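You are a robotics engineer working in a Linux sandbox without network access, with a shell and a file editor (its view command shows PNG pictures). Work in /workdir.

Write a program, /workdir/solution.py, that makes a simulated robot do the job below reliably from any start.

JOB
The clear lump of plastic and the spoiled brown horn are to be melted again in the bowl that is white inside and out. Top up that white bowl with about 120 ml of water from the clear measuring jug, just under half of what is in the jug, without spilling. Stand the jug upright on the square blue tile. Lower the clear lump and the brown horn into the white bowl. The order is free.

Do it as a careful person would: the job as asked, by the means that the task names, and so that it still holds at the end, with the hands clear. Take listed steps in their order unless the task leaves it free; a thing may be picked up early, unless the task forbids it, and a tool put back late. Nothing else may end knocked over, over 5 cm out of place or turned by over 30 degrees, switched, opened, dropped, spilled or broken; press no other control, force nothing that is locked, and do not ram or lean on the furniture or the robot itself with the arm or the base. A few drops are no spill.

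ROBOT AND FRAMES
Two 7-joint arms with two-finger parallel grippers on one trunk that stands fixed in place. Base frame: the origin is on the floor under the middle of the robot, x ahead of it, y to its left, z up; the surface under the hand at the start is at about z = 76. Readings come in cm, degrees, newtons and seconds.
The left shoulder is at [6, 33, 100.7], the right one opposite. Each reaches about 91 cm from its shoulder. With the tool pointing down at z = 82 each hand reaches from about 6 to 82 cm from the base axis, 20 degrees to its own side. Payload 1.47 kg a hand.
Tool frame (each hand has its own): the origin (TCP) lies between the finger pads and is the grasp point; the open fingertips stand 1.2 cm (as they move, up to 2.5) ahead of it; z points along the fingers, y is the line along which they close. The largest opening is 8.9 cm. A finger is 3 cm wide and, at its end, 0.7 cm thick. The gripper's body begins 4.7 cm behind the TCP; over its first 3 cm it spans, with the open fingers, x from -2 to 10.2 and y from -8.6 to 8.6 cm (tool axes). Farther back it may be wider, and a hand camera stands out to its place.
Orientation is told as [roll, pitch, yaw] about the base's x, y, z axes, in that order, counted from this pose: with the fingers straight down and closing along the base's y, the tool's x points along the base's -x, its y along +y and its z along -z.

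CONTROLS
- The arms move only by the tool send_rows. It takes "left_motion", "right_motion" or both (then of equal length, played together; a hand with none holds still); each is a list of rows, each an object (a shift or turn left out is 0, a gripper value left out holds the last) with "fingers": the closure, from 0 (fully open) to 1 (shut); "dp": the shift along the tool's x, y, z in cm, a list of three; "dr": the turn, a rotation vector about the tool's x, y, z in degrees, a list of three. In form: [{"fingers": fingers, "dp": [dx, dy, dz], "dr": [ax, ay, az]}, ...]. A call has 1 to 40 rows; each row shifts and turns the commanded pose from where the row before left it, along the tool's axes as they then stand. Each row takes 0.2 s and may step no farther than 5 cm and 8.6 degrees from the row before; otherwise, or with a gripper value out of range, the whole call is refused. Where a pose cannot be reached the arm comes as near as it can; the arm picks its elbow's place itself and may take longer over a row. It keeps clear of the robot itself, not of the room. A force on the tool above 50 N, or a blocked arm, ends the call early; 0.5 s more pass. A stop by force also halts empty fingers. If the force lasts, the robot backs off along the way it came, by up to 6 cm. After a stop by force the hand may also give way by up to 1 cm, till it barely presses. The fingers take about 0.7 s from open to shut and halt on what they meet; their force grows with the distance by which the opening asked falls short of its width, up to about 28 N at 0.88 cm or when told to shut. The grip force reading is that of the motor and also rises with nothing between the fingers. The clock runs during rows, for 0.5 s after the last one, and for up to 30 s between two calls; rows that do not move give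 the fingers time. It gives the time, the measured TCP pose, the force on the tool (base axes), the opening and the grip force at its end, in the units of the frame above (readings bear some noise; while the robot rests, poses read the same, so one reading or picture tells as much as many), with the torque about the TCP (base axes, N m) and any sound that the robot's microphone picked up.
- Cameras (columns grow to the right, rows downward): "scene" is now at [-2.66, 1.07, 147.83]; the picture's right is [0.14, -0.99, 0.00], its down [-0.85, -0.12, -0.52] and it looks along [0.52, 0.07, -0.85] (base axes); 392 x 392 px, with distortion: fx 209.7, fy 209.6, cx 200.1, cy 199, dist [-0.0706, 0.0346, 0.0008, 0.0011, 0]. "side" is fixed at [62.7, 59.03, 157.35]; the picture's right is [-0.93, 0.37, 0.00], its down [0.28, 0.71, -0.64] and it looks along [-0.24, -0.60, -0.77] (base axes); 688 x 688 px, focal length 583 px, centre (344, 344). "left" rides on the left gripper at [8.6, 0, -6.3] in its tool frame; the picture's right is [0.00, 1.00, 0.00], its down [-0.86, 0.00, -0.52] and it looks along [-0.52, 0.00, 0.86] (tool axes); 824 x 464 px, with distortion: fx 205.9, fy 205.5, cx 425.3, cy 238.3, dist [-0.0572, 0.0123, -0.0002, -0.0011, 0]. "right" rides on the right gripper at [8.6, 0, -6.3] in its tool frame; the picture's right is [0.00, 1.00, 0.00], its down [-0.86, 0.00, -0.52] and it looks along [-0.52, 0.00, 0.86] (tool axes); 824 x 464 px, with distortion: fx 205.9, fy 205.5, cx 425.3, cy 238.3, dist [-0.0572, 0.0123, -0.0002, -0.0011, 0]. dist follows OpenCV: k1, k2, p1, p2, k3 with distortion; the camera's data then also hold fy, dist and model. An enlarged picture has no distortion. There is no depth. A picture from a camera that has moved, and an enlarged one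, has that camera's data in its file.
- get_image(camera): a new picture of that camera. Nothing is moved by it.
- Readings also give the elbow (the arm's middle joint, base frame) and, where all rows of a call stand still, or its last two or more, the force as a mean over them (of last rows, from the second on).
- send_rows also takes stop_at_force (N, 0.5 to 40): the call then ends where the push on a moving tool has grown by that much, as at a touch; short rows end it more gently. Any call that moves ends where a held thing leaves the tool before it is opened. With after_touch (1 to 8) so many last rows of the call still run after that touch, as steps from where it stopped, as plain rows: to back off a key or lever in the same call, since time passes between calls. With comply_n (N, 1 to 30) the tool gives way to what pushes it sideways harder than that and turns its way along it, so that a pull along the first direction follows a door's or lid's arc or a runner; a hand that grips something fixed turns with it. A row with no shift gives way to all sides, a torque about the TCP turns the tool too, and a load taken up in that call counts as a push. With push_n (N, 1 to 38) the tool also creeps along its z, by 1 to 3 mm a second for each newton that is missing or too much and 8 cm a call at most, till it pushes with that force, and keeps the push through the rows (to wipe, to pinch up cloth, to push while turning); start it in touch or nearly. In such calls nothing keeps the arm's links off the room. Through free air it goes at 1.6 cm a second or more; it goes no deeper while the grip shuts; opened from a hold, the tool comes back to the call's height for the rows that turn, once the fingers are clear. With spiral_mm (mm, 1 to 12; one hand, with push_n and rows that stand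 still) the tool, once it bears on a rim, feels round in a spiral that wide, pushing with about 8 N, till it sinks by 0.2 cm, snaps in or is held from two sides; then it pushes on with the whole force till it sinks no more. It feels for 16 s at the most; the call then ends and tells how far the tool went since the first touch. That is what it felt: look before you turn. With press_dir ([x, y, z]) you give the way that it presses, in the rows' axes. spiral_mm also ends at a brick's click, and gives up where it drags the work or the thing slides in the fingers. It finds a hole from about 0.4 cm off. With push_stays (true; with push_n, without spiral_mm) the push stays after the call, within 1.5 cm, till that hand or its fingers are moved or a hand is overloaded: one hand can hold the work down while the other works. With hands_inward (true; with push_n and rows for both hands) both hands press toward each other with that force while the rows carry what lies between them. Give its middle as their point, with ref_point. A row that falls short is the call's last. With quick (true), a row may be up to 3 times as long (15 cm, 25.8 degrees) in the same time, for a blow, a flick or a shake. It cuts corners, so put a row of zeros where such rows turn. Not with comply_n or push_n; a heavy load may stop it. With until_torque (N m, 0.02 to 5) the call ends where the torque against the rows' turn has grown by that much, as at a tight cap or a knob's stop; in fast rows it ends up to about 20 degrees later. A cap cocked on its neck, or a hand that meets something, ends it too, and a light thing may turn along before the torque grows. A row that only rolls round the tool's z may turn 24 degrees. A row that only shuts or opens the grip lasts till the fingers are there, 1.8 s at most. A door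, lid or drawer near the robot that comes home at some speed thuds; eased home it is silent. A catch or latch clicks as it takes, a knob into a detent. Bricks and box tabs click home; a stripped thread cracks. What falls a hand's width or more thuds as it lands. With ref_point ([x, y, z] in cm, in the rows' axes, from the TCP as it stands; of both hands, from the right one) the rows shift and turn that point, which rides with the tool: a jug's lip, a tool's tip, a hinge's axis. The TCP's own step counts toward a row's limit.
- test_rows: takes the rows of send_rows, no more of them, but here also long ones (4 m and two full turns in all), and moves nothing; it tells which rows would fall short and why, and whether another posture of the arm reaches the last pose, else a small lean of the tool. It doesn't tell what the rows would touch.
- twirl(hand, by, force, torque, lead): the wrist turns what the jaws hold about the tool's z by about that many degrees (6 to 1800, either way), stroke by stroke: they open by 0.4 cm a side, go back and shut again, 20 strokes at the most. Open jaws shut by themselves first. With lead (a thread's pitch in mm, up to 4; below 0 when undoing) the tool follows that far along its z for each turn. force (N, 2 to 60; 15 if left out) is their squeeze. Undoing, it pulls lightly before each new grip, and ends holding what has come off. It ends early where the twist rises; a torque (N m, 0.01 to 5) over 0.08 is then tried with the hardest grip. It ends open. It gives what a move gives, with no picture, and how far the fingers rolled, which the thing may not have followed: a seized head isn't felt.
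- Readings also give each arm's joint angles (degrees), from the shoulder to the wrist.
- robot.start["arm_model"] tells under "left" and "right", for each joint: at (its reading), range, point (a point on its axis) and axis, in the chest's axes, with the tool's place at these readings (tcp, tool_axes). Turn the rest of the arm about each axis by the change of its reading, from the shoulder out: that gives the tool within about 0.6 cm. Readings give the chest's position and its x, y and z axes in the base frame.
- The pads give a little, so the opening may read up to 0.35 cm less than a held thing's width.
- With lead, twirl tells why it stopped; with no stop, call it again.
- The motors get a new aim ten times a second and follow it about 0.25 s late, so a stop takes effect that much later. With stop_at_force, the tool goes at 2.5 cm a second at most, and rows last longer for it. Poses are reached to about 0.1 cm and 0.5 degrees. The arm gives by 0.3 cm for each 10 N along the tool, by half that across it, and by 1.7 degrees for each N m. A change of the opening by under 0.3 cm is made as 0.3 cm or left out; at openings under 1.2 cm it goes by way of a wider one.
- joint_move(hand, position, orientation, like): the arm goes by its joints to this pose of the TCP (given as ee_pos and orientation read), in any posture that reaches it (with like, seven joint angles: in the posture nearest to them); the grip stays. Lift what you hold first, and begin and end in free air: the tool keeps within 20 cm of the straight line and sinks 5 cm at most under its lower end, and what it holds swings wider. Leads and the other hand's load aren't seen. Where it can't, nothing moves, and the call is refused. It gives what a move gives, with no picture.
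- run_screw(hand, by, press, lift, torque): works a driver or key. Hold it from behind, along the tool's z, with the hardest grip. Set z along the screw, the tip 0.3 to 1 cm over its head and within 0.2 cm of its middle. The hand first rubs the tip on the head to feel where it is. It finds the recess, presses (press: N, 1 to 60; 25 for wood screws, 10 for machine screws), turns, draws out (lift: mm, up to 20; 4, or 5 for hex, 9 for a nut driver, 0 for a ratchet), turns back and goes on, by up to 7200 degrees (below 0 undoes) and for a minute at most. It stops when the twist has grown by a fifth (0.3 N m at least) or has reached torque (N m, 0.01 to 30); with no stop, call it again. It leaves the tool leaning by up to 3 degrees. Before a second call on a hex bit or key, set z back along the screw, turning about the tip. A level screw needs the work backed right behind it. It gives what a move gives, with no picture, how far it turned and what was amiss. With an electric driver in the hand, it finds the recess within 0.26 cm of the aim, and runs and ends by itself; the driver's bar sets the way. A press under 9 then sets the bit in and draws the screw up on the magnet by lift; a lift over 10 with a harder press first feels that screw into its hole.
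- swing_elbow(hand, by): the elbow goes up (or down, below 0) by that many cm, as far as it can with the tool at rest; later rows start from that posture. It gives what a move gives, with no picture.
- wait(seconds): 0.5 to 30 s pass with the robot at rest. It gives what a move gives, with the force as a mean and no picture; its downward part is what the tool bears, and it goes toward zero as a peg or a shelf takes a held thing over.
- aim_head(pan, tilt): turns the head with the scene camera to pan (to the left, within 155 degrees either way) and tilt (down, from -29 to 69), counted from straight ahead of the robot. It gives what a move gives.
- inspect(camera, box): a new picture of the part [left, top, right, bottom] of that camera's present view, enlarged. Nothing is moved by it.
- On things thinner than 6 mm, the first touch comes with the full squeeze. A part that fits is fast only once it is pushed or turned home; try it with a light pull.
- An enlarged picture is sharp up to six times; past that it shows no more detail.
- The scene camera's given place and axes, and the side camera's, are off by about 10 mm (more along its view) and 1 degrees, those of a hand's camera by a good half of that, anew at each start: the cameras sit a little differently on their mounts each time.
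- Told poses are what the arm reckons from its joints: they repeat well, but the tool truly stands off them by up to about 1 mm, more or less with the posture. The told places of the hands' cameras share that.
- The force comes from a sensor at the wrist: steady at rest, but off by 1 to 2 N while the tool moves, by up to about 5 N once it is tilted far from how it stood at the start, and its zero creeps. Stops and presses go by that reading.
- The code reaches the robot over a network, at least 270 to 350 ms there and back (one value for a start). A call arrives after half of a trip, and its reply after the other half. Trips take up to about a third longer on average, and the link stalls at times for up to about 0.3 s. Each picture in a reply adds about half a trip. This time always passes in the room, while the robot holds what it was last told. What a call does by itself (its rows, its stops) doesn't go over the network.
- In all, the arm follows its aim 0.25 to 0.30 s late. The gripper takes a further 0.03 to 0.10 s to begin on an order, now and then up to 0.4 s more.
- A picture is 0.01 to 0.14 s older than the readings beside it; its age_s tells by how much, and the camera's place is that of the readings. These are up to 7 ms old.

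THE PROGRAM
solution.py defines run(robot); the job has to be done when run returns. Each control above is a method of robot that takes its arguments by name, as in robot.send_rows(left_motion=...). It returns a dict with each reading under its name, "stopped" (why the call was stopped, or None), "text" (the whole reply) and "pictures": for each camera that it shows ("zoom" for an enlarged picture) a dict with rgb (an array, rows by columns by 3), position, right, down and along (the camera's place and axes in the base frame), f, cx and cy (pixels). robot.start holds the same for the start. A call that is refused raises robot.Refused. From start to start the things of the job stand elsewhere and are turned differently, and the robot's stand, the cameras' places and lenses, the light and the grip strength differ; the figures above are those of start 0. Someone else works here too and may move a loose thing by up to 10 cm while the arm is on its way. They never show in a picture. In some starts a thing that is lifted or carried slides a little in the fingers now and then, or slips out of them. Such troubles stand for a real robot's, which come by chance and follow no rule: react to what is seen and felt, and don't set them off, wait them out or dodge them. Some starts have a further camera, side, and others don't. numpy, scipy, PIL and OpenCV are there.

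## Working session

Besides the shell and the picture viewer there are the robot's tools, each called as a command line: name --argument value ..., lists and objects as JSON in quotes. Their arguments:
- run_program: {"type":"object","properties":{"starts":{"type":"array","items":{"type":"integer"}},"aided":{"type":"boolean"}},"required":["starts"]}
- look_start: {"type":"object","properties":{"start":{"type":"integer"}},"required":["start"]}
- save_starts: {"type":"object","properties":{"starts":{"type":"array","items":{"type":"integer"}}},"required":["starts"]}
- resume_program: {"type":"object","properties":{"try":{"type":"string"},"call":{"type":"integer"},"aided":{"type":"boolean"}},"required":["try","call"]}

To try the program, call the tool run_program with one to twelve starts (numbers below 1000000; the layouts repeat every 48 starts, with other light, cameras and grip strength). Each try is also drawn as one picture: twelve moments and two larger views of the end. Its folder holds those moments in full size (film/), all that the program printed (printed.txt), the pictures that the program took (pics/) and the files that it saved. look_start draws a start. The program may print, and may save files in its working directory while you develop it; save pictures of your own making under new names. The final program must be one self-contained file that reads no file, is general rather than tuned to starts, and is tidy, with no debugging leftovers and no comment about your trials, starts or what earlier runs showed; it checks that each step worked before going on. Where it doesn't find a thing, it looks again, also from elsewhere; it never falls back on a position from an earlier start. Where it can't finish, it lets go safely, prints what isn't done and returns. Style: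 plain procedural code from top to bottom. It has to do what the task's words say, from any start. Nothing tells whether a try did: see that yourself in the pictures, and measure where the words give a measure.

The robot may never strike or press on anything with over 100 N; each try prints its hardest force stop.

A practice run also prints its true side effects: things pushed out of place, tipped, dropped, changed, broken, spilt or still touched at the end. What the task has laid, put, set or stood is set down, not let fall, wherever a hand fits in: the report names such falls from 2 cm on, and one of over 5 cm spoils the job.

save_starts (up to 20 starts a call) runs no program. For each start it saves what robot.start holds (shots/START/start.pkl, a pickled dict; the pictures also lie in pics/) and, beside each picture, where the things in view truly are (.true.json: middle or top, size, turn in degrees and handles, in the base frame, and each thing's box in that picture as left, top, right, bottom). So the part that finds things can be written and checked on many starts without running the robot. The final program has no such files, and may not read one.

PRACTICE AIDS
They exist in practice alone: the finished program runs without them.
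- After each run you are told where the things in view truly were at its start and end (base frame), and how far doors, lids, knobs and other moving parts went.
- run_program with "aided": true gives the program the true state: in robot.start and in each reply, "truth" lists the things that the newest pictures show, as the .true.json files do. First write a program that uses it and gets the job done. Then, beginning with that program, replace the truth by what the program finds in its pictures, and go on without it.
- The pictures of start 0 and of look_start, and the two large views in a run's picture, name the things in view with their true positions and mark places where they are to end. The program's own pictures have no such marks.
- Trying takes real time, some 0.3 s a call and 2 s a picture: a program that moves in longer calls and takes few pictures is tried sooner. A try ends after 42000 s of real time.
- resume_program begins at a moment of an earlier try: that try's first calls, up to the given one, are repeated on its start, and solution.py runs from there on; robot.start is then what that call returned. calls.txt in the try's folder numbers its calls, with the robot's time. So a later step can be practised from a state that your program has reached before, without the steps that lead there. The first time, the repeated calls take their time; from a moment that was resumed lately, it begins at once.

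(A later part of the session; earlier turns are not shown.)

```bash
        tile = find_tile(pictures, jug[0], 4.0) if apart(jug[0], world['tile']) < 8.0 else None
        world['tile'] = world['tile'] if tile is None else tile
        if world['water'] is not None:
            return
    require(jug is not None, "the jug can't be made out")


# ---------------------------------------------------------------- keeping clear of things

def obstacles(world, *but):
    """What stands on the table, but for the named things, as upright cylinders: middle, radius and top."""
    foot, handle = world['jug']
    top = foot[2] + JUG_HEIGHT
    things = [('jug', foot + along * toward(handle), radius, top) for along, radius in ((0.0, 6.0), (-5.0, 2.2), (8.0, 2.3))]
    things += [('bowl', world['bowl'], BOWL_RADIUS, BOWL_RIM)]
    things += [('other bowl', place, BOWL_RADIUS, BOWL_RIM) for place in world['other bowls']]
    for name, radius, top in (('horn', 1.8, TABLE + HORN_HEIGHT), ('lump', 2.2, TABLE + 1.3)):
        if name not in world['done'] and world[name]:
            middle, end = world[name]
            things += [(name, middle + part * (end - middle), radius, top) for part in (0.0, 0.5, -0.5 * (name == 'lump'))]
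    return [thing[1:] for thing in things if thing[0] not in but]


def hand_points(opening):
    """Points on the fingers, their links, the gripper's body, the camera and the wrist, in the tool frame."""
    links = 5.2 + 0.42 * opening
    slabs = [(-1.5, 1.5, opening / 2 + 0.7, FINGERTIP), (-1.5, 1.5, opening / 2 + 1.8, -1.0), (-2.1, 2.1, links, -4.0),
             (-2.1, 11.0, 4.0, -5.5), (-5.5, 11.0, 5.5, -8.5), (-6.0, 6.0, 6.0, -15.0), (-6.0, 6.0, 6.0, -WRIST_LENGTH)]
    return np.array([(x, y, z) for back, front, wide, z in slabs
                     for x in np.linspace(back, front, 6) for y in np.linspace(-wide, wide, 7)])


def least_height(place, offsets, things, margin=1.0):
    """How high the TCP has to be over a place for points at these offsets from it to clear the things."""
    least = -np.inf
    for middle, radius, top in things:
        over = np.linalg.norm((place + offsets - middle)[:, :2], axis=1) < radius + margin
        least = max([least, *(top + 0.8 - offsets[over, 2])])
    return least


def fitting_poses(hand, options, opening, things):
    """Of (cost, pose) options, the poses that the arm reaches and the hand has room for; the cheapest first."""
    points, ranked = hand_points(opening), []
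    for cost, (place, axes) in options:
        if stretch(hand, [(place + 9.0 * UP, axes)]) < WRIST_REACH:
            tight, roomy = (least_height(place, points @ axes.T, things, margin) <= place[2] for margin in (1.0, 3.0))
            if tight:
                ranked.append((cost + 2.0 * (not roomy), len(ranked), (place, axes)))
    return [pose for _, _, pose in sorted(ranked)]


def low_route(rig, world, hand, name, goal):
    """Poses that carry a small thing to the goal no higher than what is on the way demands."""
    start = pose_of(rig, hand)
    line = [start] + route(rig, hand, goal, count=14)
    across = toward(heading(goal[0] - start[0]) + 90.0)
    things = obstacles(world, name) + [(world['bowl'], BOWL_RADIUS + 3.0, BOWL_RIM)]
    shunned = [(place, BOWL_RADIUS + 2.0, BOWL_RIM + 8.0) for place in world['other bowls']]
    points, load = hand_points(opening_of(rig, hand)), np.vstack([ring(radius, -4.5, 12) for radius in (2.0, 4.2)])
    options = []
    for bend in (0.0, -5.0, 5.0, -10.0, 10.0):
        curve = [(place + bend * np.sin(np.pi * k / (len(line) - 1)) * across, axes) for k, (place, axes) in enumerate(line)]
        heights = [max(least_height(place, np.vstack([points @ axes.T, load]), things), TABLE + 6.0) for place, axes in curve]
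        heights = ndimage.maximum_filter1d(heights, 3)
        way = [(at_height(place, z), axes) for (place, axes), z in zip(curve, heights)]
        cost = (heights.sum() + 0.6 * abs(bend) + 10.0 * sum(least_height(place, load, shunned) > 0.0 for place, _ in way)
                + 100.0 * max(stretch(hand, way) - WRIST_REACH, 0.0)
                + 10.0 * max(min(start[0][0], goal[0][0]) - min(place[0] for place, _ in way), 0.0))
        options.append((cost, len(options), way))
    return min(options)[2] + [goal]


# ---------------------------------------------------------------- the lump and the horn

def pinch_poses(world, hand, name):
    """Poses in which the hand can pinch the thing across its length, the best first."""
    middle, end = world[name]
    standing = name == 'horn' and apart(middle, end) < 4.4
    ground = TILE_TOP if apart(middle, world['tile']) < TILE_SIDE / 2 + 1.0 else MAT
    options = []
    for skew, flip, lean in itertools.product(range(-90, 90, 10), (0.0, 180.0), (0.0, 12.0, -12.0, 22.0, -22.0, 32.0, 42.0)):
        if standing or abs(skew) <= 20:
            axes = tool_axes(heading(end - middle) + skew + flip, lean)
            tips = FINGERTIP * np.cos(np.radians(lean)) + 1.5 * abs(np.sin(np.radians(lean)))
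            pose = (at_height(middle - 1.2 * axes[:, 2], ground + tips + (0.4 if standing else -0.1)), axes)
            options.append((0.1 * abs(lean) + abs(skew) * (0.01 if standing else 0.05)
                            + 0.02 * max(abs(winding(hand, pose)) - 90.0, 0.0), pose))
    return fitting_poses(hand, options, PINCH_OPENING, obstacles(world, name))


def release_poses(world, name):
    """Poses with the fingertips on the bowl's floor, the lump's left and the horn's right of the middle."""
    options = []
    for skew, lean in itertools.product(range(-120, 121, 30), range(0, 40, 5)):
        side = outward('left', world['bowl']) + skew
        axes = tool_axes(side, lean)
        spot = world['bowl'] + (1.6 if name == 'lump' else -1.6) * toward(side + 90.0)
        options.append((0.1 * lean + 0.02 * abs(skew), (at_height(spot - 1.6 * axes[:, 2], BOWL_FLOOR + 2.0), axes)))
    return fitting_poses('left', options, 4.5, obstacles(world, name, 'bowl'))


def is_pinched(rig, hand, name):
    return PINCHED[name][0] < opening_of(rig, hand) < PINCHED[name][1]


def pinch(rig, world, hand, name, poses):
    """Takes hold of the thing where it lies; tells whether the fingers got it."""
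    middle = world[name][0]
    set_opening(rig, hand, PINCH_OPENING)
    chosen = go_over(rig, hand, poses[:8])
    require(chosen is not None, f"the arm can't get over the {name}")
    place, axes = poses[chosen]
    if not move(rig, hand, [(place + 9.0 * UP, axes)], 3.0):
        return False
    shape = shape_near(rig, world, hand, name, middle, 14.0)
    if shape is None or apart(shape[0], middle) > 1.2:
        world[name] = shape or world[name]
        return False
    if lower_to_touch(rig, hand, place[2]) > place[2] + 0.8:
        return False
    set_opening(rig, hand, 0.0)
    if not is_pinched(rig, hand, name):
        set_opening(rig, hand, PINCH_OPENING)
        return False
    rig['held'] = (hand, name)
    return True


def carry(rig, world, hand, name, goal):
    """Carries the pinched thing to a pose; tells whether it is still in the fingers."""
    arrived = move(rig, hand, low_route(rig, world, hand, name, goal), 3.5)
    world[name] = (pose_of(rig, hand)[0],) * 2
    if not arrived:
        rest(rig, 1.5)
    if opening_of(rig, hand) < PINCHED[name][0]:
        rig['held'] = None
        return False
    require(arrived, f"the {name} couldn't be carried all the way")
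    return True


def set_down(rig, hand, lowest):
    """Lowers the small thing in the hand till it rests, and lets go of it."""
    lower_to_touch(rig, hand, lowest)
    set_opening(rig, hand, max(opening_of(rig, hand) + 1.3, 3.0))
    rig['held'] = None
    rise(rig, hand)


def lower_into_bowl(rig, world, name):
    """Carries the pinched thing over the bowl, makes sure of the bowl's place, and sets the thing down in it."""
    for _ in range(3):
        poses = release_poses(world, name)
        require(poses, 'the hand has no room at the bowl')
        place, axes = poses[0]
        if not carry(rig, world, 'left', name, (at_height(place, BOWL_RIM + 5.5), axes)):
            return
        white, _ = find_bowls([look(rig, 'left', at_height(world['bowl'], BOWL_RIM), 15.0)], world['bowl'], 11.0)
        require(white, "the white bowl isn't under the hand")
        shifted, world['bowl'] = apart(white[0], world['bowl']), white[0]
        if shifted < 1.0:
            shift_height(rig, 'left', BOWL_RIM + 2.5, 1.5)
            set_down(rig, 'left', place[2])
            return
    raise Trouble("the white bowl doesn't stay in its place")


def bring_nearer(rig, world, name):
    """Sets what the right hand holds down on a free spot that both hands reach."""
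    things = obstacles(world, name) + [(world['tile'], 10.0, TILE_TOP)]
    spots = grid(np.array([41.0, -9.0, TABLE]), (8.0, 10.0), 2.0).reshape(-1, 3)
    spot = max(spots, key=lambda place: min(apart(place, middle) - radius - 0.6 * (top - TABLE) for middle, radius, top in things))
    options = [(0.01 * abs(skew), (at_height(spot, TABLE + FINGERTIP), tool_axes(outward('right', spot) + skew)))
               for skew in range(-150, 151, 30)]
    poses = fitting_poses('right', options, PINCH_OPENING, obstacles(world, name))
    require(poses, 'no spot is free between the hands')
    if carry(rig, world, 'right', name, (poses[0][0] + 4.0 * UP, poses[0][1])):
        set_down(rig, 'right', poses[0][0][2])


def put_in_bowl(rig, world, name):
    """Lowers the lump or the horn into the white bowl; starts afresh if it is missed, moved or lost."""
    for _ in range(7):
        locate(rig, world, name)
        left, right = (pinch_poses(world, hand, name) for hand in ('left', 'right'))
        if left:
            require(release_poses(world, name), 'the hand has no room at the bowl')
            if pinch(rig, world, 'left', name, left):
                lower_into_bowl(rig, world, name)
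                if apart(world[name][0], world['bowl']) < BOWL_RADIUS + 2.0 and seen_in_bowl(rig, world, name):
                    world['done'].add(name)
                    return
        else:
            far = apart(world[name][0], SHOULDER['left']) > 62.0
            require(right and far, f'the hand has no room round the {name}')
            park(rig, 'left')
            if pinch(rig, world, 'right', name, right):
                bring_nearer(rig, world, name)
            park(rig, 'right')
    raise Trouble(f'the {name} got away too often')


# ---------------------------------------------------------------- the jug

def jug_grip(lean):
    """The tool's pose in the jug's frame: astride the wall, leaning toward the handle."""
    return JUG_HOLD + 0.012 * lean * UP, turn('x', -JUG_FLARE) @ tool_axes(0.0, -lean)


def holding(grip, foot, handle, tilt=0.0):
    """The tool's pose that puts the jug's foot at a place, with the handle at a heading and the jug tilted."""
    axes = turn('z', handle) @ turn('y', -tilt)
    return foot + axes @ grip[0], axes @ grip[1]


def held_jug(grip, pose):
    """The place of the jug's foot and the heading of its handle for a pose of the tool."""
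    axes = pose[1] @ grip[1].T
    return pose[0] - axes @ grip[0], heading(axes[:, 1]) - 90.0


def pouring(grip, bowl, handle, tilt):
    """The tool's pose with the jug's lip low over the bowl and its wall clear of the rim."""
    axes = turn('z', handle) @ turn('y', -tilt)
    hang = (axes @ (JUG_LIP - [-JUG_FOOT, 0.0, 0.0]))[2]
    lowest = np.interp(tilt, [40.0, 55.0], [CARRY, BOWL_RIM + 0.4])
    lip = at_height(bowl + 2.0 * toward(handle), max(BOWL_RIM + 4.0, lowest + hang))
    return holding(grip, lip - axes @ JUG_LIP, handle, tilt)


def tipping(grip, bowl, handle):
    """Poses from upright beside the bowl to a tilt at which nothing runs out yet."""
    early = [drawn_in('left', pouring(grip, bowl, handle, tilt)) for tilt in (0.0, 15.0, 30.0, 42.0)]
    return early + [pouring(grip, bowl, handle, DRY_TILTS[0])]


def carrying(grip, start, wound, goal):
    """Poses on a straight line for the upright jug, from one pose of the tool to another."""
    (foot, handle), (goal_foot, goal_handle) = held_jug(grip, start), held_jug(grip, goal)
    total = turn_needed('left', start, wound, goal)
    total += wrap(goal_handle - handle - total)
    return [holding(grip, foot + part * (goal_foot - foot), handle + part * total)
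            for part in np.linspace(0.0, 1.0, int(abs(total) / 30.0) + 2)[1:]]


def room_round(places, things):
    return min([apart(place, middle) - radius for place in places for middle, radius, top in things if top > TABLE + 3.0]
               + [20.0])


def pour_headings(world, grip):
    """Headings of the handle from which the jug can be poured, the best first."""
    bowl, options = world['bowl'], []
    for skew in range(-140, 141, 10):
        handle = outward('left', bowl) + skew
        reach = stretch('left', [pouring(grip, bowl, handle, tilt) for tilt in (DRY_TILTS[0], 60.0, 76.0)])
        room = room_round([bowl + distance * toward(handle) for distance in (10.0, 16.0)], obstacles(world, 'jug', 'bowl'))
        if reach < WRIST_REACH + 0.7 and room > JUG_RIM + 1.5:
            options.append((max(reach, 62.0) + 0.02 * abs(skew - 120) - 0.2 * min(room, 11.0), handle))
    return [handle for _, handle in sorted(options)]


def stand_headings(world, grip, spot, present):
    """Headings of the handle with which the jug can be stood on a spot, the best first."""
    things, options = obstacles(world, 'jug'), []
    for skew in range(-140, 141, 10):
        handle = outward('left', spot) + skew
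        reach = stretch('left', [holding(grip, at_height(spot, CARRY), handle)])
        room = min(room_round([spot], things) - JUG_RIM, room_round([spot + 9.5 * toward(handle)], things) - 2.5)
        if reach < WRIST_REACH + 0.7 and room > 0.8:
            options.append((max(reach, 62.0) + 0.01 * abs(wrap(handle - present)), handle))
    return [handle for _, handle in sorted(options)]


def take_jug(rig, world):
    """Grips the jug by its rim and lifts it; tells whether that worked."""
    foot, handle = world['jug']
    grips = [grip for grip in map(jug_grip, (0.0, 15.0, 25.0, 35.0))
             if pour_headings(world, grip) and stand_headings(world, grip, world['tile'], handle)]
    require(grips, 'there is no room to pour from the jug and to stand it on the tile')
    set_opening(rig, 'left', JUG_OPENING)
    chosen = go_over(rig, 'left', [holding(grip, foot, handle) for grip in grips])
    require(chosen is not None, "the arm can't get over the jug")
    grip = grips[chosen]
    if not move(rig, 'left', [holding(grip, foot + 5.5 * UP, handle)], 2.0):
        return False
    seen = fit_jug([look(rig, 'left', foot + 11.0 * UP, 11.0)], foot, [handle])
    if seen is None or apart(seen[0], foot) > 0.8 or abs(wrap(seen[1] - handle)) > 8.0:
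        return False
    if not move(rig, 'left', [holding(grip, foot, handle)], 0.5, stop_at_force=5.0):
        return False
    if not 0.25 < set_opening(rig, 'left', 0.0) < 1.4:
        set_opening(rig, 'left', JUG_OPENING)
        return False
    rig['held'], rig['grip'] = ('left', 'jug'), grip
    carry_jug(rig, [holding(grip, at_height(foot, CARRY), handle)], 1.2)
    return True


def carry_jug(rig, poses, step=2.5, swing=6.0):
    require(move(rig, 'left', poses, step, swing), "the jug couldn't be moved as planned")
    require(opening_of(rig, 'left') > 0.15, 'the jug has left the fingers')


def jug_route(rig, plans):
    """The first of some plans (a heading, a pose to carry the jug to, poses to follow) that the arm can do."""
    for swing in (0.0, 12.0, -24.0):
        if swing:
            rig['reading'] = rig['robot'].swing_elbow(hand='left', by=swing)
        for handle, goal, rest_of_it in plans:
            way = carrying(rig['grip'], pose_of(rig, 'left'), wound_now(rig, 'left'), goal)
            if reachable(rig, 'left', way + rest_of_it):
                return handle, way
    raise Trouble("the arm can't take the jug there")


def bring_to_bowl(rig, world):
    """Carries the jug to the bowl's side and makes sure of the bowl's place; gives the heading of the handle."""
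    grip = rig['grip']
    for _ in range(3):
        bowl, plans = world['bowl'], []
        for handle in pour_headings(world, grip)[:6]:
            poses = tipping(grip, bowl, handle) + [pouring(grip, bowl, handle, tilt) for tilt in (60.0, 76.0)]
            plans.append((handle, poses[0], poses[1:]))
        handle, way = jug_route(rig, plans)
        carry_jug(rig, way)
        white, _ = find_bowls([look(rig, 'left', at_height(bowl, BOWL_RIM), 18.0)], bowl, 11.0)
        require(white, "the white bowl isn't by the jug")
        if apart(white[0], bowl) < 1.0:
            return handle
        world['bowl'] = white[0]
    raise Trouble("the white bowl doesn't stay in its place")


def weigh_jug(rig, world, handle, tilts):
    """The jug's weight in ml, with the sensor's offset in it, as a mean over several tilts."""
    loads = []
    for tilt in tilts:
        carry_jug(rig, [pouring(rig['grip'], world['bowl'], handle, tilt)], 1.0, 2.0)
        rest(rig, 1.0)
        loads.append(-rig['reading']['left_mean force'][2])
    return ML_PER_NEWTON * np.mean(loads)


def pour(rig, world, extra_tilt):
    """Tilts the jug till it keeps only what should stay in it, and further if its weight shows that it has sagged."""
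    grip, handle = rig['grip'], bring_to_bowl(rig, world)
    keep = world['filled'] - POUR_ML
    tilt = np.interp(keep, *JUG_KEEPS.T) + extra_tilt
    poses = tipping(grip, world['bowl'], handle)
    carry_jug(rig, poses[1:], 1.5, 3.0)
    before = weigh_jug(rig, world, handle, DRY_TILTS)
    for _ in range(3):
        carry_jug(rig, [pouring(grip, world['bowl'], handle, angle) for angle in (DRY_TILTS[-1], 60.0, tilt)], 1.0, 0.4)
        rest(rig, 5.5)
        short = world['water'] - keep - (before - weigh_jug(rig, world, handle, DRY_TILTS[::-1]))
        if short < 28.0 or tilt >= 80.0:
            break
        tilt = min(tilt + min(short - 12.0, 80.0) / ML_PER_DEGREE, 80.0)
    world['water'] = keep + short
    carry_jug(rig, poses[-2::-1], 1.5, 4.0)


def bring_over(rig, world, spot):
    """Carries the upright jug over a spot; gives the heading of its handle there."""
    grip = rig['grip']
    present = held_jug(grip, pose_of(rig, 'left'))[1]
    handle, way = jug_route(rig, [(handle, holding(grip, at_height(spot, CARRY), handle), [holding(grip, spot, handle)])
                                  for handle in stand_headings(world, grip, spot, present)[:6]])
    carry_jug(rig, way)
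    return handle


def stand_jug(rig, world, ground):
    """Lowers the upright jug till it stands, and lets go of it."""
    foot, handle = held_jug(rig['grip'], pose_of(rig, 'left'))
    z = holding(rig['grip'], at_height(foot, ground), handle)[0][2]
    shift_height(rig, 'left', z + 3.0, 1.5)
    lower_to_touch(rig, 'left', z - 1.0, 5.0)
    set_opening(rig, 'left', JUG_OPENING)
    rig['held'], world['jug'] = None, (at_height(foot, ground), handle)
    shift_height(rig, 'left', z + 8.0, 2.0)


def stand_on_tile(rig, world):
    for _ in range(3):
        tile = world['tile']
        bring_over(rig, world, tile)
        seen = find_tile([look(rig, 'left', tile, 20.0)], tile, 11.0)
        if seen is None or apart(seen, tile) < 1.0:
            break
        world['tile'] = seen
    stand_jug(rig, world, TILE_TOP)


def pour_and_stand(rig, world):
    """Pours and stands the jug on the tile; checks its level and its place, and makes up for what falls short."""
    for attempt in range(6):
        weighed = world['water']
        study_jug(rig, world)
        world['water'] = weighed if world['water'] is None else world['water']
        require(world['water'] is not None, "the level in the jug can't be read")
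        if world['pours'] == 0:
            world['filled'] = world['water']
        world['done'] -= {'water', 'jug'}
        if world['filled'] - world['water'] > POUR_ML - 15.0:
            world['done'].add('water')
        if apart(world['jug'][0], world['tile']) < 2.0:
            world['done'].add('jug')
        if {'water', 'jug'} <= world['done'] or attempt == 5:
            break
        if take_jug(rig, world):
            if 'water' not in world['done']:
                world['pours'] += 1
                pour(rig, world, min(0.6 * (world['pours'] - 1), 1.2))
            stand_on_tile(rig, world)


# ---------------------------------------------------------------- the job

def take_stock(rig, world):
    """Surveys the workplace, calibrates the hands' cameras on it, and finds the things of the job."""
    pictures = survey(rig)
    rig['mount'] = mount_errors(pictures)
    rig['gain'] = {hand: colour_gain([one for one in pictures if one['hand'] == hand]) for hand in ('left', 'right')}
    pictures = [calibrated(rig, picture['hand'], picture) for picture in pictures]
    for shift in (None, (8.0, -8.0), (-4.0, 10.0)):
        if shift is not None:
            pictures = survey(rig, shift)
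        white, others = find_bowls(pictures, *WORKPLACE)
        tile, jug = find_tile(pictures, *WORKPLACE), spot_jug(pictures, *WORKPLACE, 0.6)
        if white and tile is not None and jug is not None:
            world.update({'bowl': white[0], 'other bowls': others + white[1:], 'tile': tile, 'jug': (jug, 0.0)})
            for name in ('lump', 'horn'):
                world[name] = (likely_shapes(world, name, pictures) + [None])[0]
            study_jug(rig, world)
            return
    raise Trouble("the white bowl, the tile and the jug can't all be found")


def let_go(rig, world):
    """Puts down whatever is held: the jug upright where it came from, a small thing beneath the hand."""
    if rig['held'] is None:
        return
    hand, name = rig['held']
    if name != 'jug':
        world[name] = (pose_of(rig, hand)[0],) * 2
        set_down(rig, hand, TABLE + FINGERTIP)
        return
    foot, handle = held_jug(rig['grip'], pose_of(rig, hand))
    move(rig, hand, [drawn_in(hand, holding(rig['grip'], at_height(foot, CARRY), handle))], 1.5, 4.0)
    try:
        bring_over(rig, world, world['jug'][0])
    except (Trouble, rig['robot'].Refused) as trouble:
        print(f"The jug can't go back to its place: {trouble}.")
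    stand_jug(rig, world, world['jug'][0][2])


def run(robot):
    rig = {'robot': robot, 'reading': robot.start, 'held': None, 'grip': None,
           'mount': {hand: np.zeros(6) for hand in SHOULDER}, 'gain': {hand: np.ones(3) for hand in SHOULDER}}
    world = {'done': set(), 'filled': None, 'water': None, 'pours': 0}
    try:
        take_stock(rig, world)
        for step in ('lump', 'horn', 'jug') * 3:
            try:
                if step != 'jug' and step not in world['done']:
                    put_in_bowl(rig, world, step)
                elif step == 'jug' and not {'water', 'jug'} <= world['done']:
                    pour_and_stand(rig, world)
            except (Trouble, robot.Refused) as trouble:
                print(f'Leaving the {step} for now: {trouble}.')
                let_go(rig, world)
                park(rig, 'right')
        park(rig, 'left')
    except (Trouble, robot.Refused) as trouble:
        print(f'Giving up: {trouble}.')
    undone = [text for step, text in STEPS.items() if step not in world['done']]
    print('Not done: ' + '; '.join(undone) + '.' if undone else
          f"Done, with {world['filled'] - world['water']:.0f} ml poured by the level in the jug.")
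EOF
cat > dbg2.py <<'EOF'


# ================= development hooks =================
import json as _json, sys as _sys
_LOG, _TRUTH, _G = [], {}, globals()
_NAMES = {'jug': 'measuring jug', 'bowl': 'white bowl', 'tile': 'ceramic tile', 'horn': 'painted horn', 'lump': 'plastic lump'}
_full = open('full.txt', 'w')
def _fmt(a):
    return ' '.join('%.2f' % x if isinstance(x, (float, np.floating)) else str(np.round(x, 1).tolist()).replace(' ', '') if isinstance(x, np.ndarray) else str(x) for x in a)
def note(*a): print(_fmt(a)); detail(*a)
def detail(*a): _full.write(_fmt(a) + '\n'); _full.flush()
def _caller(n=2): return _sys._getframe(n).f_code.co_name
def _true(name):
    t = _TRUTH.get(_NAMES[name])
    if t is None: return None
    c = np.array(t['centre'], float)
    return at_height(c - 1.55 * toward(t['yaw']), c[2] - 7.25) if name == 'jug' else c
def _err(name, p):
    t = _true(name); return '-' if t is None or p is None else '%.1f' % apart(t, p)
def _wrap(f):
    old = _G[f.__name__[1:]]
    _G[f.__name__[1:]] = lambda *a, **k: f(old, *a, **k)
class _Spy:
    def __init__(s, r): s._r = r; s.n = 0
    def __getattr__(s, k):
        v = getattr(s._r, k)
        if k in ('start', 'Refused'): return v
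        def call(**kw):
            s.n += 1
            try: reply = v(**kw)
            except s._r.Refused as e: note('REFUSED', k, str(e)[:120]); raise
            if k == 'inspect':
                s.truth = {t['name']: {a: b for a, b in t.items() if a != 'box'} for t in reply.get('truth', []) if 'centre' in t and t['name'] in _NAMES.values()}
                _TRUTH.update(s.truth)
            if k == 'test_rows' and 'would fall short' in reply['text']: detail('  test', _caller(3), reply['text'][:200])
            if k in ('swing_elbow', 'joint_move'): note(k, kw.get('by'), np.array(reply['left_joint angles']))
            return reply
        return call
@_wrap
def _look(old, rig, hand, middle, radius):
    pic = old(rig, hand, middle, radius); p, R = pose_of(rig, hand)
    _LOG.append(dict(hand=hand, tag=_caller(3).replace('<listcomp>', 'survey'), truth=rig['robot'].truth, p=p.tolist(), R=R.tolist(), middle=np.asarray(middle).tolist(),
                     mount=rig['mount'][hand].tolist(), gain=rig['gain'][hand].tolist(), call=rig['robot'].n))
    _json.dump(_LOG, open('log.json', 'w')); detail('  look', len(_LOG), _LOG[-1]['tag'], 'call', rig['robot'].n)
    return pic
@_wrap
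def _move(old, rig, hand, poses, *a, **k):
    ok = old(rig, hand, poses, *a, **k); r = rig['reading']; who = _caller(3)
    detail('  move', rig['robot'].n, who, hand[0], ok, np.array(r[hand + '_ee_pos']), np.round(r[hand + '_joint angles']).astype(int), 'w', r[hand + '_gripper_width'])
    if not ok and not (r['stopped'] and 'as was asked' in r['stopped']):
        note('SHORT', rig['robot'].n, who, hand, (r['stopped'] or '')[:80], np.array(r[hand + '_ee_pos']), poses[-1][0], np.round(r[hand + '_joint angles']).astype(int))
    return ok
@_wrap
def _take_stock(old, rig, world):
    old(rig, world)
    detail('stock', *[n + ' ' + _err(n, world[n] and world[n][0]) for n in ('horn', 'lump')], 'bowl', _err('bowl', world['bowl']), 'tile', _err('tile', world['tile']), len(world['other bowls']), rig['mount']['left'], rig['mount']['right'])
@_wrap
def _study_jug(old, rig, world):
    n = len(_LOG); old(rig, world); t = _TRUTH.get('measuring jug')
    note('jug: err', _err('jug', world['jug'][0]), t and round(wrap(world['jug'][1] - t['yaw']), 1), 'water', world['water'], 'off tile', apart(world['jug'][0], world['tile']), 'pics', len(_LOG) - n)
@_wrap
def _pinch(old, rig, world, hand, name, poses):
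    m = world[name][0]; ok = old(rig, world, hand, name, poses); p, R = pose_of(rig, hand)
    note('pinch', name, hand[0], ok, 'at', m[:2], 'err', _err(name, m), 'z', p[2], 'lean', round(np.degrees(np.arccos(min(-R[2, 2], 1)))), 'w', opening_of(rig, hand))
    return ok
@_wrap
def _lower_to_touch(old, rig, hand, z, *a):
    got = old(rig, hand, z, *a)
    if _caller(3) != 'pinch': note('  touch', _caller(3), got - z, 'w', opening_of(rig, hand))
    return got
@_wrap
def _seen_in_bowl(old, rig, world, name):
    ok = old(rig, world, name)
    if not ok: note('NOT SEEN in bowl', name, _err(name, world['bowl']))
    return ok
@_wrap
def _weigh_jug(old, rig, *a):
    w = old(rig, *a); note('  weigh', w); return w
@_wrap
def _fit_jug(old, pictures, foot, handles):
    r = old(pictures, foot, handles)
    if len(pictures) == 1: detail('jug check', r and apart(r[0], foot), r and wrap(r[1] - handles[0]))
    if r is None: note('NO jug fit', len(pictures))
    return r
@_wrap
def _find_bowls(old, pictures, near, half):
    r = old(pictures, near, half)
    if len(pictures) == 1: (detail if r[0] and apart(r[0][0], near) < 1 else note)('bowl check', [round(apart(b, near), 2) for b in r[0]], [_err('bowl', b) for b in r[0]])
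    return r
@_wrap
def _find_tile(old, pictures, near, half):
    r = old(pictures, near, half)
    if len(pictures) == 1: (detail if r is not None and apart(r, near) < 1 else note)('tile check', r is not None and apart(r, near), _err('tile', r))
    return r
@_wrap
def _run(old, robot):
    spy = _Spy(robot); old(spy); note('calls', spy.n, 'pics', len(_LOG))
EOF
python3 - <<'EOF'
s=open('/workdir/dev/dbg2.py').read()
s=s.replace("""    _G[f.__name__[1:]] = lambda *a, **k: f(old, *a, **k)
""","""    _G[f.__name__[1:]] = lambda *a, **k: f(old, *a, **k)
    return None
""")
s+='''_hooked = run
def run(robot): _hooked(robot)
'''
open('/workdir/dev/dbg2.py','w').write(s)
EOF
cat main.py dbg2.py > ../solution.py; wc -l main.py; cd /tmp && python3 -c "
exec(open('/workdir/solution.py').read())
print(turn('z',np.array([10.,20])).shape, turn('y',30).round(2))"; python3 -m pyflakes /workdir/dev/main.py 2>&1 | head
```

```text
1197 main.py
(2, 3, 3) [[ 0.87  0.    0.5 ]
 [ 0.    1.    0.  ]
 [-0.5   0.    0.87]]
python3.13: No module named pyflakes
```

```bash
cd /workdir && ls && wc dev/main.py dev/dbg2.py && sed -n 1,400p dev/main.py
```

```text
dev
pics
runs
shots
solution.py
start0
tab.py
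 1197  7492 58767 dev/main.py
  100   661  5267 dev/dbg2.py
 1297  8153 64034 total
"""Lower the lump and the horn into the white bowl, top it up from the jug, and stand the jug on the tile.

Lengths are in cm, angles in degrees, volumes in ml; places are in the robot's base frame. A pose is a pair of
a place and axes. "rig" holds the robot and what is known about it, "world" what has been seen and done.
"""
import itertools

import cv2
import numpy as np
from scipy import ndimage
from scipy.optimize import least_squares
from scipy.spatial.transform import Rotation

# The robot
SHOULDER = {'left': np.array([6.0, 33.0, 100.7]), 'right': np.array([6.0, -33.0, 100.7])}
PARKED = {'left': np.array([48.0, 45.0, 110.0]), 'right': np.array([30.0, -58.0, 112.0])}
WRIST_LENGTH = 24.7                      # from the wrist to the TCP
WRIST_REACH = 69.0                       # from the shoulder to the wrist, with a margin
FULL_OPENING = 8.9
FINGERTIP = 2.4                          # how far the fingertips may stand ahead of the TCP
LENS = np.array([8.6, 0.0, -6.3])        # the hand camera in the tool frame
DOWN = np.diag([-1.0, 1.0, -1.0])        # the tool's axes at orientation [0, 0, 0]
UP = np.array([0.0, 0.0, 1.0])

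# The table and the things on it
TABLE = 76.0
MAT = TABLE + 0.3
WORKPLACE = (np.array([55.0, 5.0, TABLE]), (38.0, 52.0))     # middle and half sizes of what is searched
WOOD = np.array([0.2, 0.3])                                  # the top's chroma in a balanced picture
BOWL_RADIUS, BOWL_RIM, BOWL_FLOOR = 7.55, MAT + 6.1, MAT + 0.8
TILE_SIDE, TILE_TOP = 15.0, TABLE + 0.7
HORN_HEIGHT = 6.4
JUG_HEIGHT, JUG_FOOT, JUG_RIM, JUG_FLOOR, JUG_FLARE = 14.5, 5.03, 5.87, 0.4, 3.4
JUG_LIP = np.array([-7.05, 0.0, JUG_HEIGHT])                 # jug frame: origin under its axis, x toward the handle
JUG_HOLD = np.array([0.0, 5.65, 12.6])                       # on the wall opposite the scale
JUG_KEEPS = np.array([(52.0, 76.0), (97.0, 72.0), (124.0, 70.0), (137.0, 69.0), (178.0, 66.0), (240.0, 62.0)])  # ml, tilt

# The job
POUR_ML = 120.0
ML_PER_NEWTON, ML_PER_DEGREE = 102.0, 14.0
DRY_TILTS = (50.0, 52.0, 54.0, 56.0)     # tilts of the jug at which nothing runs out
CARRY = BOWL_RIM + 3.0                   # height of the carried jug's foot
CLEAR = TABLE + 21.0                     # height of the TCP at which the hand passes over everything
JUG_OPENING, PINCH_OPENING = 4.2, 6.0
PINCHED = {'lump': (0.15, 3.0), 'horn': (2.0, 4.2)}          # openings at which these are well held
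STEPS = {'lump': 'lower the clear lump into the white bowl', 'horn': 'lower the brown horn into the white bowl',
         'water': 'top up the white bowl with 120 ml', 'jug': 'stand the jug on the blue tile'}


class Trouble(Exception):
    """A step can't be done as things stand."""


def require(condition, complaint):
    if not condition:
        raise Trouble(complaint)


# ---------------------------------------------------------------- geometry

def turn(axis, angle):
    """The rotation matrix about 'x', 'y' or 'z'; an array of angles gives an array of them."""
    return Rotation.from_rotvec(np.multiply.outer(angle, np.eye(3)['xyz'.index(axis)]), degrees=True).as_matrix()


def wrap(angle):
    return (angle + 180.0) % 360.0 - 180.0


def heading(vector):
    return np.degrees(np.arctan2(vector[1], vector[0]))


def toward(angle):
    return np.array([np.cos(np.radians(angle)), np.sin(np.radians(angle)), 0.0])


def at_height(place, z):
    return np.array([place[0], place[1], z])


def apart(a, b):
    return float(np.hypot(a[0] - b[0], a[1] - b[1]))


def ring(radius, z, count=36, start=0.0, end=360.0):
    angles = np.radians(np.linspace(start, end, count + 1))
    return np.column_stack([radius * np.cos(angles), radius * np.sin(angles), np.full(count + 1, z)])


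def grid(middle, half, step):
    """Level places round a middle, as an array [along x, along y, 3]."""
    half = np.broadcast_to(half, 2)
    xs, ys = (middle[i] + step * np.arange(-round(half[i] / step), round(half[i] / step) + 1) for i in (0, 1))
    return np.stack([*np.meshgrid(xs, ys, indexing='ij'), np.full((len(xs), len(ys)), middle[2])], -1)


def tool_axes(camera_side, lean=0.0):
    """Fingers down with the camera toward a heading; a lean swings the fingertips that way too."""
    return turn('z', camera_side) @ turn('y', -lean) @ turn('z', 180.0) @ DOWN


def wrist(hand, pose):
    """The wrist's place, seen from the shoulder."""
    return pose[0] - WRIST_LENGTH * pose[1][:, 2] - SHOULDER[hand]


def stretch(hand, poses):
    return max(np.linalg.norm(wrist(hand, pose)) for pose in poses)


def drawn_in(hand, pose):
    """The pose, moved toward the shoulder as far as the arm needs."""
    place, axes = pose
    while stretch(hand, [(place, axes)]) > WRIST_REACH - 1.0:
        place = place - 0.5 * toward(heading(wrist(hand, (place, axes))))
    return place, axes


def outward(hand, place):
    return heading(place - SHOULDER[hand])


def swing_and_twist(axes):
    """Splits tool axes into a lean from the vertical (a rotation vector) and the camera's side."""
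    hinge = np.cross(-UP, axes[:, 2])
    swing = hinge / max(np.linalg.norm(hinge), 1e-9) * np.arccos(np.clip(-axes[2, 2], -1.0, 1.0))
    return swing, heading(Rotation.from_rotvec(-swing).apply(axes[:, 0]))


def winding(hand, pose):
    """About how far the last joint is wound from its middle, where the camera points away from the shoulder."""
    return wrap(swing_and_twist(pose[1])[1] - heading(wrist(hand, pose)))


def turn_needed(hand, start, wound, goal):
    """The turn about the vertical from start to goal that doesn't wind the last joint past its stop."""
    rough = winding(hand, goal) - wound + wrap(heading(wrist(hand, goal)) - heading(wrist(hand, start)))
    return rough + wrap(swing_and_twist(goal[1])[1] - swing_and_twist(start[1])[1] - rough)


# ---------------------------------------------------------------- motion

def pose_of(rig, hand):
    reading = rig['reading']
    axes = Rotation.from_euler('xyz', reading[hand + '_orientation'], degrees=True).as_matrix() @ DOWN
    return np.array(reading[hand + '_ee_pos'], float), axes


def opening_of(rig, hand):
    return rig['reading'][hand + '_gripper_width']


def wound_now(rig, hand):
    """The present winding, counted on past half a turn where the last joint's reading says so."""
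    joint = rig['reading'][hand + '_joint angles'][6] * (1.0 if hand == 'left' else -1.0)
    return joint + wrap(winding(hand, pose_of(rig, hand)) - joint)


def rows_through(start, poses, step, swing):
    place, axes = start
    rows = []
    for goal, goal_axes in poses:
        spin = Rotation.from_matrix(axes.T @ goal_axes).as_rotvec(degrees=True)
        count = int(np.ceil(max(np.linalg.norm(goal - place) / step, np.linalg.norm(spin) / swing, 1e-6)))
        for _ in range(count):
            rows.append({'dp': (axes.T @ (goal - place) / count).tolist(), 'dr': (spin / count).tolist()})
            axes = axes @ Rotation.from_rotvec(spin / count, degrees=True).as_matrix()
        place = goal
    return rows


def reachable(rig, hand, poses):
    rows = rows_through(pose_of(rig, hand), poses, 400.0, 170.0)
    try:
        return 'would fall short' not in rig['robot'].test_rows(**{hand + '_motion': rows})['text']
    except rig['robot'].Refused:
        return False


def move(rig, hand, poses, step=4.0, swing=8.0, **options):
    """Moves the TCP through the poses; tells whether it got to the last one without a stop."""
    rows = rows_through(pose_of(rig, hand), poses, step, swing)
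    for first in range(0, len(rows), 40):
        rig['reading'] = rig['robot'].send_rows(**{hand + '_motion': rows[first:first + 40]}, **options)
        if rig['reading']['stopped']:
            return False
    place, axes = pose_of(rig, hand)
    off = np.degrees(Rotation.from_matrix(axes.T @ poses[-1][1]).magnitude())
    return np.linalg.norm(place - poses[-1][0]) < 0.7 and off < 3.0


def route(rig, hand, goal, other_way=False, count=1):
    """Poses on a straight line to the goal that turn the hand the way its last joint allows."""
    start = pose_of(rig, hand)
    total = turn_needed(hand, start, wound_now(rig, hand), goal)
    if other_way:
        total -= np.copysign(360.0, winding(hand, goal))
    swing, side = swing_and_twist(start[1])
    goal_swing = swing_and_twist(goal[1])[0]
    return [(start[0] + part * (goal[0] - start[0]),
             Rotation.from_rotvec(swing + part * (goal_swing - swing)).as_matrix() @ tool_axes(side + part * total))
            for part in np.linspace(0.0, 1.0, max(int(abs(total) / 60.0) + 1, count) + 1)[1:]]


def go_over(rig, hand, goals):
    """Brings the hand above the first of the poses that it can come down to; gives that pose's index, or None."""
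    for index, goal in enumerate(goals):
        above = drawn_in(hand, (at_height(goal[0], max(CLEAR, goal[0][2] + 9.0)), goal[1]))
        for other_way in (False, True) if abs(winding(hand, goal)) > 150.0 else (False,):
            way = route(rig, hand, above, other_way)
            if reachable(rig, hand, way + [(goal[0] + 9.0 * UP, goal[1]), goal]):
                return index if move(rig, hand, way) else None
    return None


def shift_height(rig, hand, z, step=4.0, **options):
    place, axes = pose_of(rig, hand)
    return move(rig, hand, [(at_height(place, z), axes)], step, **options)


def rise(rig, hand):
    """Takes the hand straight up out of its work, and on to where it is clear of everything."""
    place, axes = pose_of(rig, hand)
    if place[2] < CLEAR - 0.5:
        lifted = (at_height(place, min(place[2] + 9.0, CLEAR)), axes)
        move(rig, hand, [lifted, drawn_in(hand, (at_height(place, CLEAR), axes))], 2.5)


def lower_to_touch(rig, hand, z, force=3.5):
    """Goes straight down to z, or till the hand or what it holds touches; gives the TCP's height."""
    shift_height(rig, hand, z, 0.4, stop_at_force=force)
    return pose_of(rig, hand)[0][2]


def park(rig, hand):
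    if np.linalg.norm(pose_of(rig, hand)[0] - PARKED[hand]) > 1.0:
        rise(rig, hand)
        side = outward(hand, PARKED[hand]) + np.clip(wound_now(rig, hand), -120.0, 120.0)
        move(rig, hand, route(rig, hand, (PARKED[hand], tool_axes(side))))


def set_opening(rig, hand, opening):
    """Drives the fingers to an opening; gives the opening that they reached."""
    closure = float(np.clip(1.0 - opening / FULL_OPENING, 0.0, 1.0))
    rig['reading'] = rig['robot'].send_rows(**{hand + '_motion': [{'fingers': closure}]})
    return opening_of(rig, hand)


def rest(rig, seconds):
    rig['reading'] = rig['robot'].wait(seconds=seconds)


# ---------------------------------------------------------------- cameras

def project(picture, points):
    """Pixel coordinates of points; those behind the camera land far outside the picture."""
    offset = np.asarray(points, float) - picture['position']
    depth = np.maximum(offset @ picture['along'], 1e-3)
    x, y = offset @ picture['right'] / depth, offset @ picture['down'] / depth
    if 'dist' in picture:
        k1, k2 = picture['dist'][:2]
        r2 = np.minimum(x * x + y * y, 6.0)
        x, y = x * (1 + k1 * r2 + k2 * r2 * r2), y * (1 + k1 * r2 + k2 * r2 * r2)
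    return np.stack([picture['cx'] + picture['f'] * x, picture['cy'] + picture['f'] * y], -1)


def back_project(picture, pixels, z):
    """Where the rays through pixels of an enlarged picture meet the level z."""
    rays = (picture['along'] + (pixels[..., :1] - picture['cx']) / picture['f'] * picture['right']
            + (pixels[..., 1:] - picture['cy']) / picture['f'] * picture['down'])
    return picture['position'] + rays * ((z - picture['position'][2]) / rays[..., 2])[..., None]


def remounted(picture, error):
    """The picture with its camera moved by a mount error: a shift and a turn in the camera's own axes."""
    axes = np.column_stack([picture['right'], picture['down'], picture['along']])
    right, down, along = (axes @ Rotation.from_rotvec(error[3:], degrees=True).as_matrix()).T
    return dict(picture, position=picture['position'] + axes @ error[:3], right=right, down=down, along=along)


def calibrated(rig, hand, picture):
    """The picture without its camera's mount error and colour cast."""
    rgb = np.clip(picture['rgb'] * rig['gain'][hand] + 0.5, 0, 255).astype(np.uint8)
    return dict(remounted(picture, rig['mount'][hand]), rgb=rgb, hand=hand)


def look(rig, hand, middle, radius):
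    """An enlarged picture of the level disc or oval round a point, from where the hand is."""
    place, axes = pose_of(rig, hand)
    pitched = axes @ turn('y', -31.2)
    camera = dict(rig['robot'].start['pictures'][hand], position=place + axes @ LENS,
                  right=pitched[:, 1], down=-pitched[:, 0], along=pitched[:, 2])
    outline = project(camera, middle + ring(1.0, 0.0) * [*np.broadcast_to(radius, 2), 0.0])
    size = np.array(camera['rgb'].shape[1::-1])
    low = np.clip(outline.min(0), 0, size - 40)
    high = np.clip(outline.max(0), low + 40, size)
    reply = rig['robot'].inspect(camera=hand, box=[int(value) for value in (*low, *high)])
    return calibrated(rig, hand, reply['pictures']['zoom'])


def put_camera(rig, hand, place, side=None):
    """Brings the hand's camera to a place, or as near as the arm reaches, with the fingers down."""
    axes = tool_axes(outward(hand, place) if side is None else side)
    rise(rig, hand)
    move(rig, hand, route(rig, hand, drawn_in(hand, (place - axes @ LENS, axes))))


def survey(rig, shift=(0.0, 0.0)):
    """Pictures of the whole workplace from four places, which can be shifted for a fresh look."""
    stations = [('right', (30.0, -25.0, 120.0), 160.0, [((40.0, -22.0), (24.0, 34.0))]),
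                ('right', (55.0, -25.0, 118.0), 20.0, [((44.0, -18.0), (26.0, 32.0))]),
                ('left', (28.0, 17.0, 120.0), 190.0, [((38.0, 25.0), (22.0, 36.0)), ((68.0, 10.0), (24.0, 34.0))]),
                ('left', (62.0, 15.0, 118.0), 0.0, [((54.0, 12.0), (36.0, 44.0))])]
    pictures = []
    for hand, place, side, ovals in stations:
        if hand == 'left':
            park(rig, 'right')
        elif pose_of(rig, 'left')[0][1] < 8.0:
            park(rig, 'left')
        put_camera(rig, hand, np.add(place, (*shift, 0.0)), side)
        pictures += [look(rig, hand, at_height(middle, TABLE), radii) for middle, radii in ovals]
    return pictures


def plan_view(picture, middle, half, z, scale):
    """The picture redrawn as a map of the level z, with scale pixels to the cm."""
    points = grid(at_height(middle, z), half, 1.0 / scale)
    pixels = (project(picture, points) - 0.5).astype(np.float32)
    shrink = picture['f'] / np.linalg.norm(at_height(middle, z) - picture['position']) / scale
    smooth = cv2.GaussianBlur(picture['rgb'], (0, 0), max(0.4 * shrink, 0.5))
    rgb = cv2.remap(smooth, pixels[..., 0], pixels[..., 1], cv2.INTER_LINEAR, borderMode=cv2.BORDER_REPLICATE)
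    seen = ((pixels > 1) & (pixels < np.array(smooth.shape[1::-1]) - 2)).all(-1)
    return {'rgb': rgb, 'seen': seen, 'points': points, 'scale': scale}


def chroma(rgb):
    """Log ratios of red to green and of green to blue."""
    return -np.diff(np.log(np.asarray(rgb, np.float32) + 6.0), axis=-1)


def matched_spots(first, second):
    """Places on the table's level at which two pictures show the same detail, with the detail's true height."""
    scale, patch, leeway = 8, 22, 32
    views = [plan_view(picture, *WORKPLACE, TABLE, scale) for picture in (first, second)]
    greys = [cv2.cvtColor(view['rgb'], cv2.COLOR_RGB2GRAY).astype(np.float32) for view in views]
    greys = [cv2.GaussianBlur(grey, (0, 0), 1.0) / (cv2.GaussianBlur(grey, (0, 0), 14.0) + 10.0) for grey in greys]
    both = ndimage.minimum_filter(views[0]['seen'] & views[1]['seen'], 2 * patch + 1, mode='constant')
    spots = []
    for row, column in itertools.product(*(range(patch + leeway, size - patch - leeway, 20) for size in both.shape)):
        if not both[row, column]:
            continue
        near, far = (np.s_[row - r:row + r + 1, column - r:column + r + 1] for r in (patch, patch + leeway))
        fit = cv2.matchTemplate(greys[1][far], greys[0][near], cv2.TM_CCOEFF_NORMED)
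        i, j = np.unravel_index(fit.argmax(), fit.shape)
        rivals = fit.copy()
        rivals[max(i - 4, 0):i + 5, max(j - 4, 0):j + 5] = 0.0
        if fit[i, j] < 0.75 or rivals.max() > fit[i, j] - 0.03 or not 0 < min(i, j) <= max(i, j) < 2 * leeway:
            continue
        di, dj = (0.5 * (a - c) / min(a - 2 * b + c, -1e-6) for a, b, c in (fit[i - 1:i + 2, j], fit[i, j - 1:j + 2]))
        red, green, _ = np.median(views[0]['rgb'][near], (0, 1))
        place = views[0]['points'][row, column]
        spots.append((place, place + np.array([i + di - leeway, j + dj - leeway, 0.0]) / scale,
                      MAT if green > 1.3 * red else TABLE))
    return spots


def mount_errors(pictures):
    """How the hands' cameras sit off their mounts, from pictures that must agree on the table's details."""
    links = []
    for one, other in itertools.combinations(pictures, 2):
        spots = matched_spots(one, other) if apart(one['position'], other['position']) > 1.0 else []
        if spots:
            here, there, level = (np.array(part) for part in zip(*spots))
            links.append(([(one, project(one, here)), (other, project(other, there))], level))

    def misfit(errors):
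        mounts = dict(zip(('left', 'right'), errors.reshape(2, 6)))
        gaps = [np.subtract(*(back_project(remounted(picture, mounts[picture['hand']]), pixels, level)[:, :2]
                              for picture, pixels in pair)).ravel() for pair, level in links]
        return np.concatenate(gaps + [0.08 * errors])

    errors = np.zeros(12)
    for tolerance in (0.5, 0.15, 0.06):
        errors = least_squares(misfit, errors, loss='cauchy', f_scale=tolerance).x
    return dict(zip(('left', 'right'), errors.reshape(2, 6)))


def colour_gain(pictures):
    """Factors for red, green and blue that give the wooden top its usual colour."""
    rgb = np.concatenate([picture['rgb'][::4, ::4].reshape(-1, 3) for picture in pictures])
    colours = chroma(rgb[rgb[:, 0] > 70])
    wooden = colours[((colours > (0.05, 0.1)) & (colours < (0.5, 0.7))).all(1)]
    red, yellow = np.median(wooden, axis=0) - WOOD if len(wooden) else (0.0, 0.0)
    return np.exp([-red, 0.0, yellow])


# ---------------------------------------------------------------- fitting outlines to pictures

def with_edges(pictures, place, size):
```

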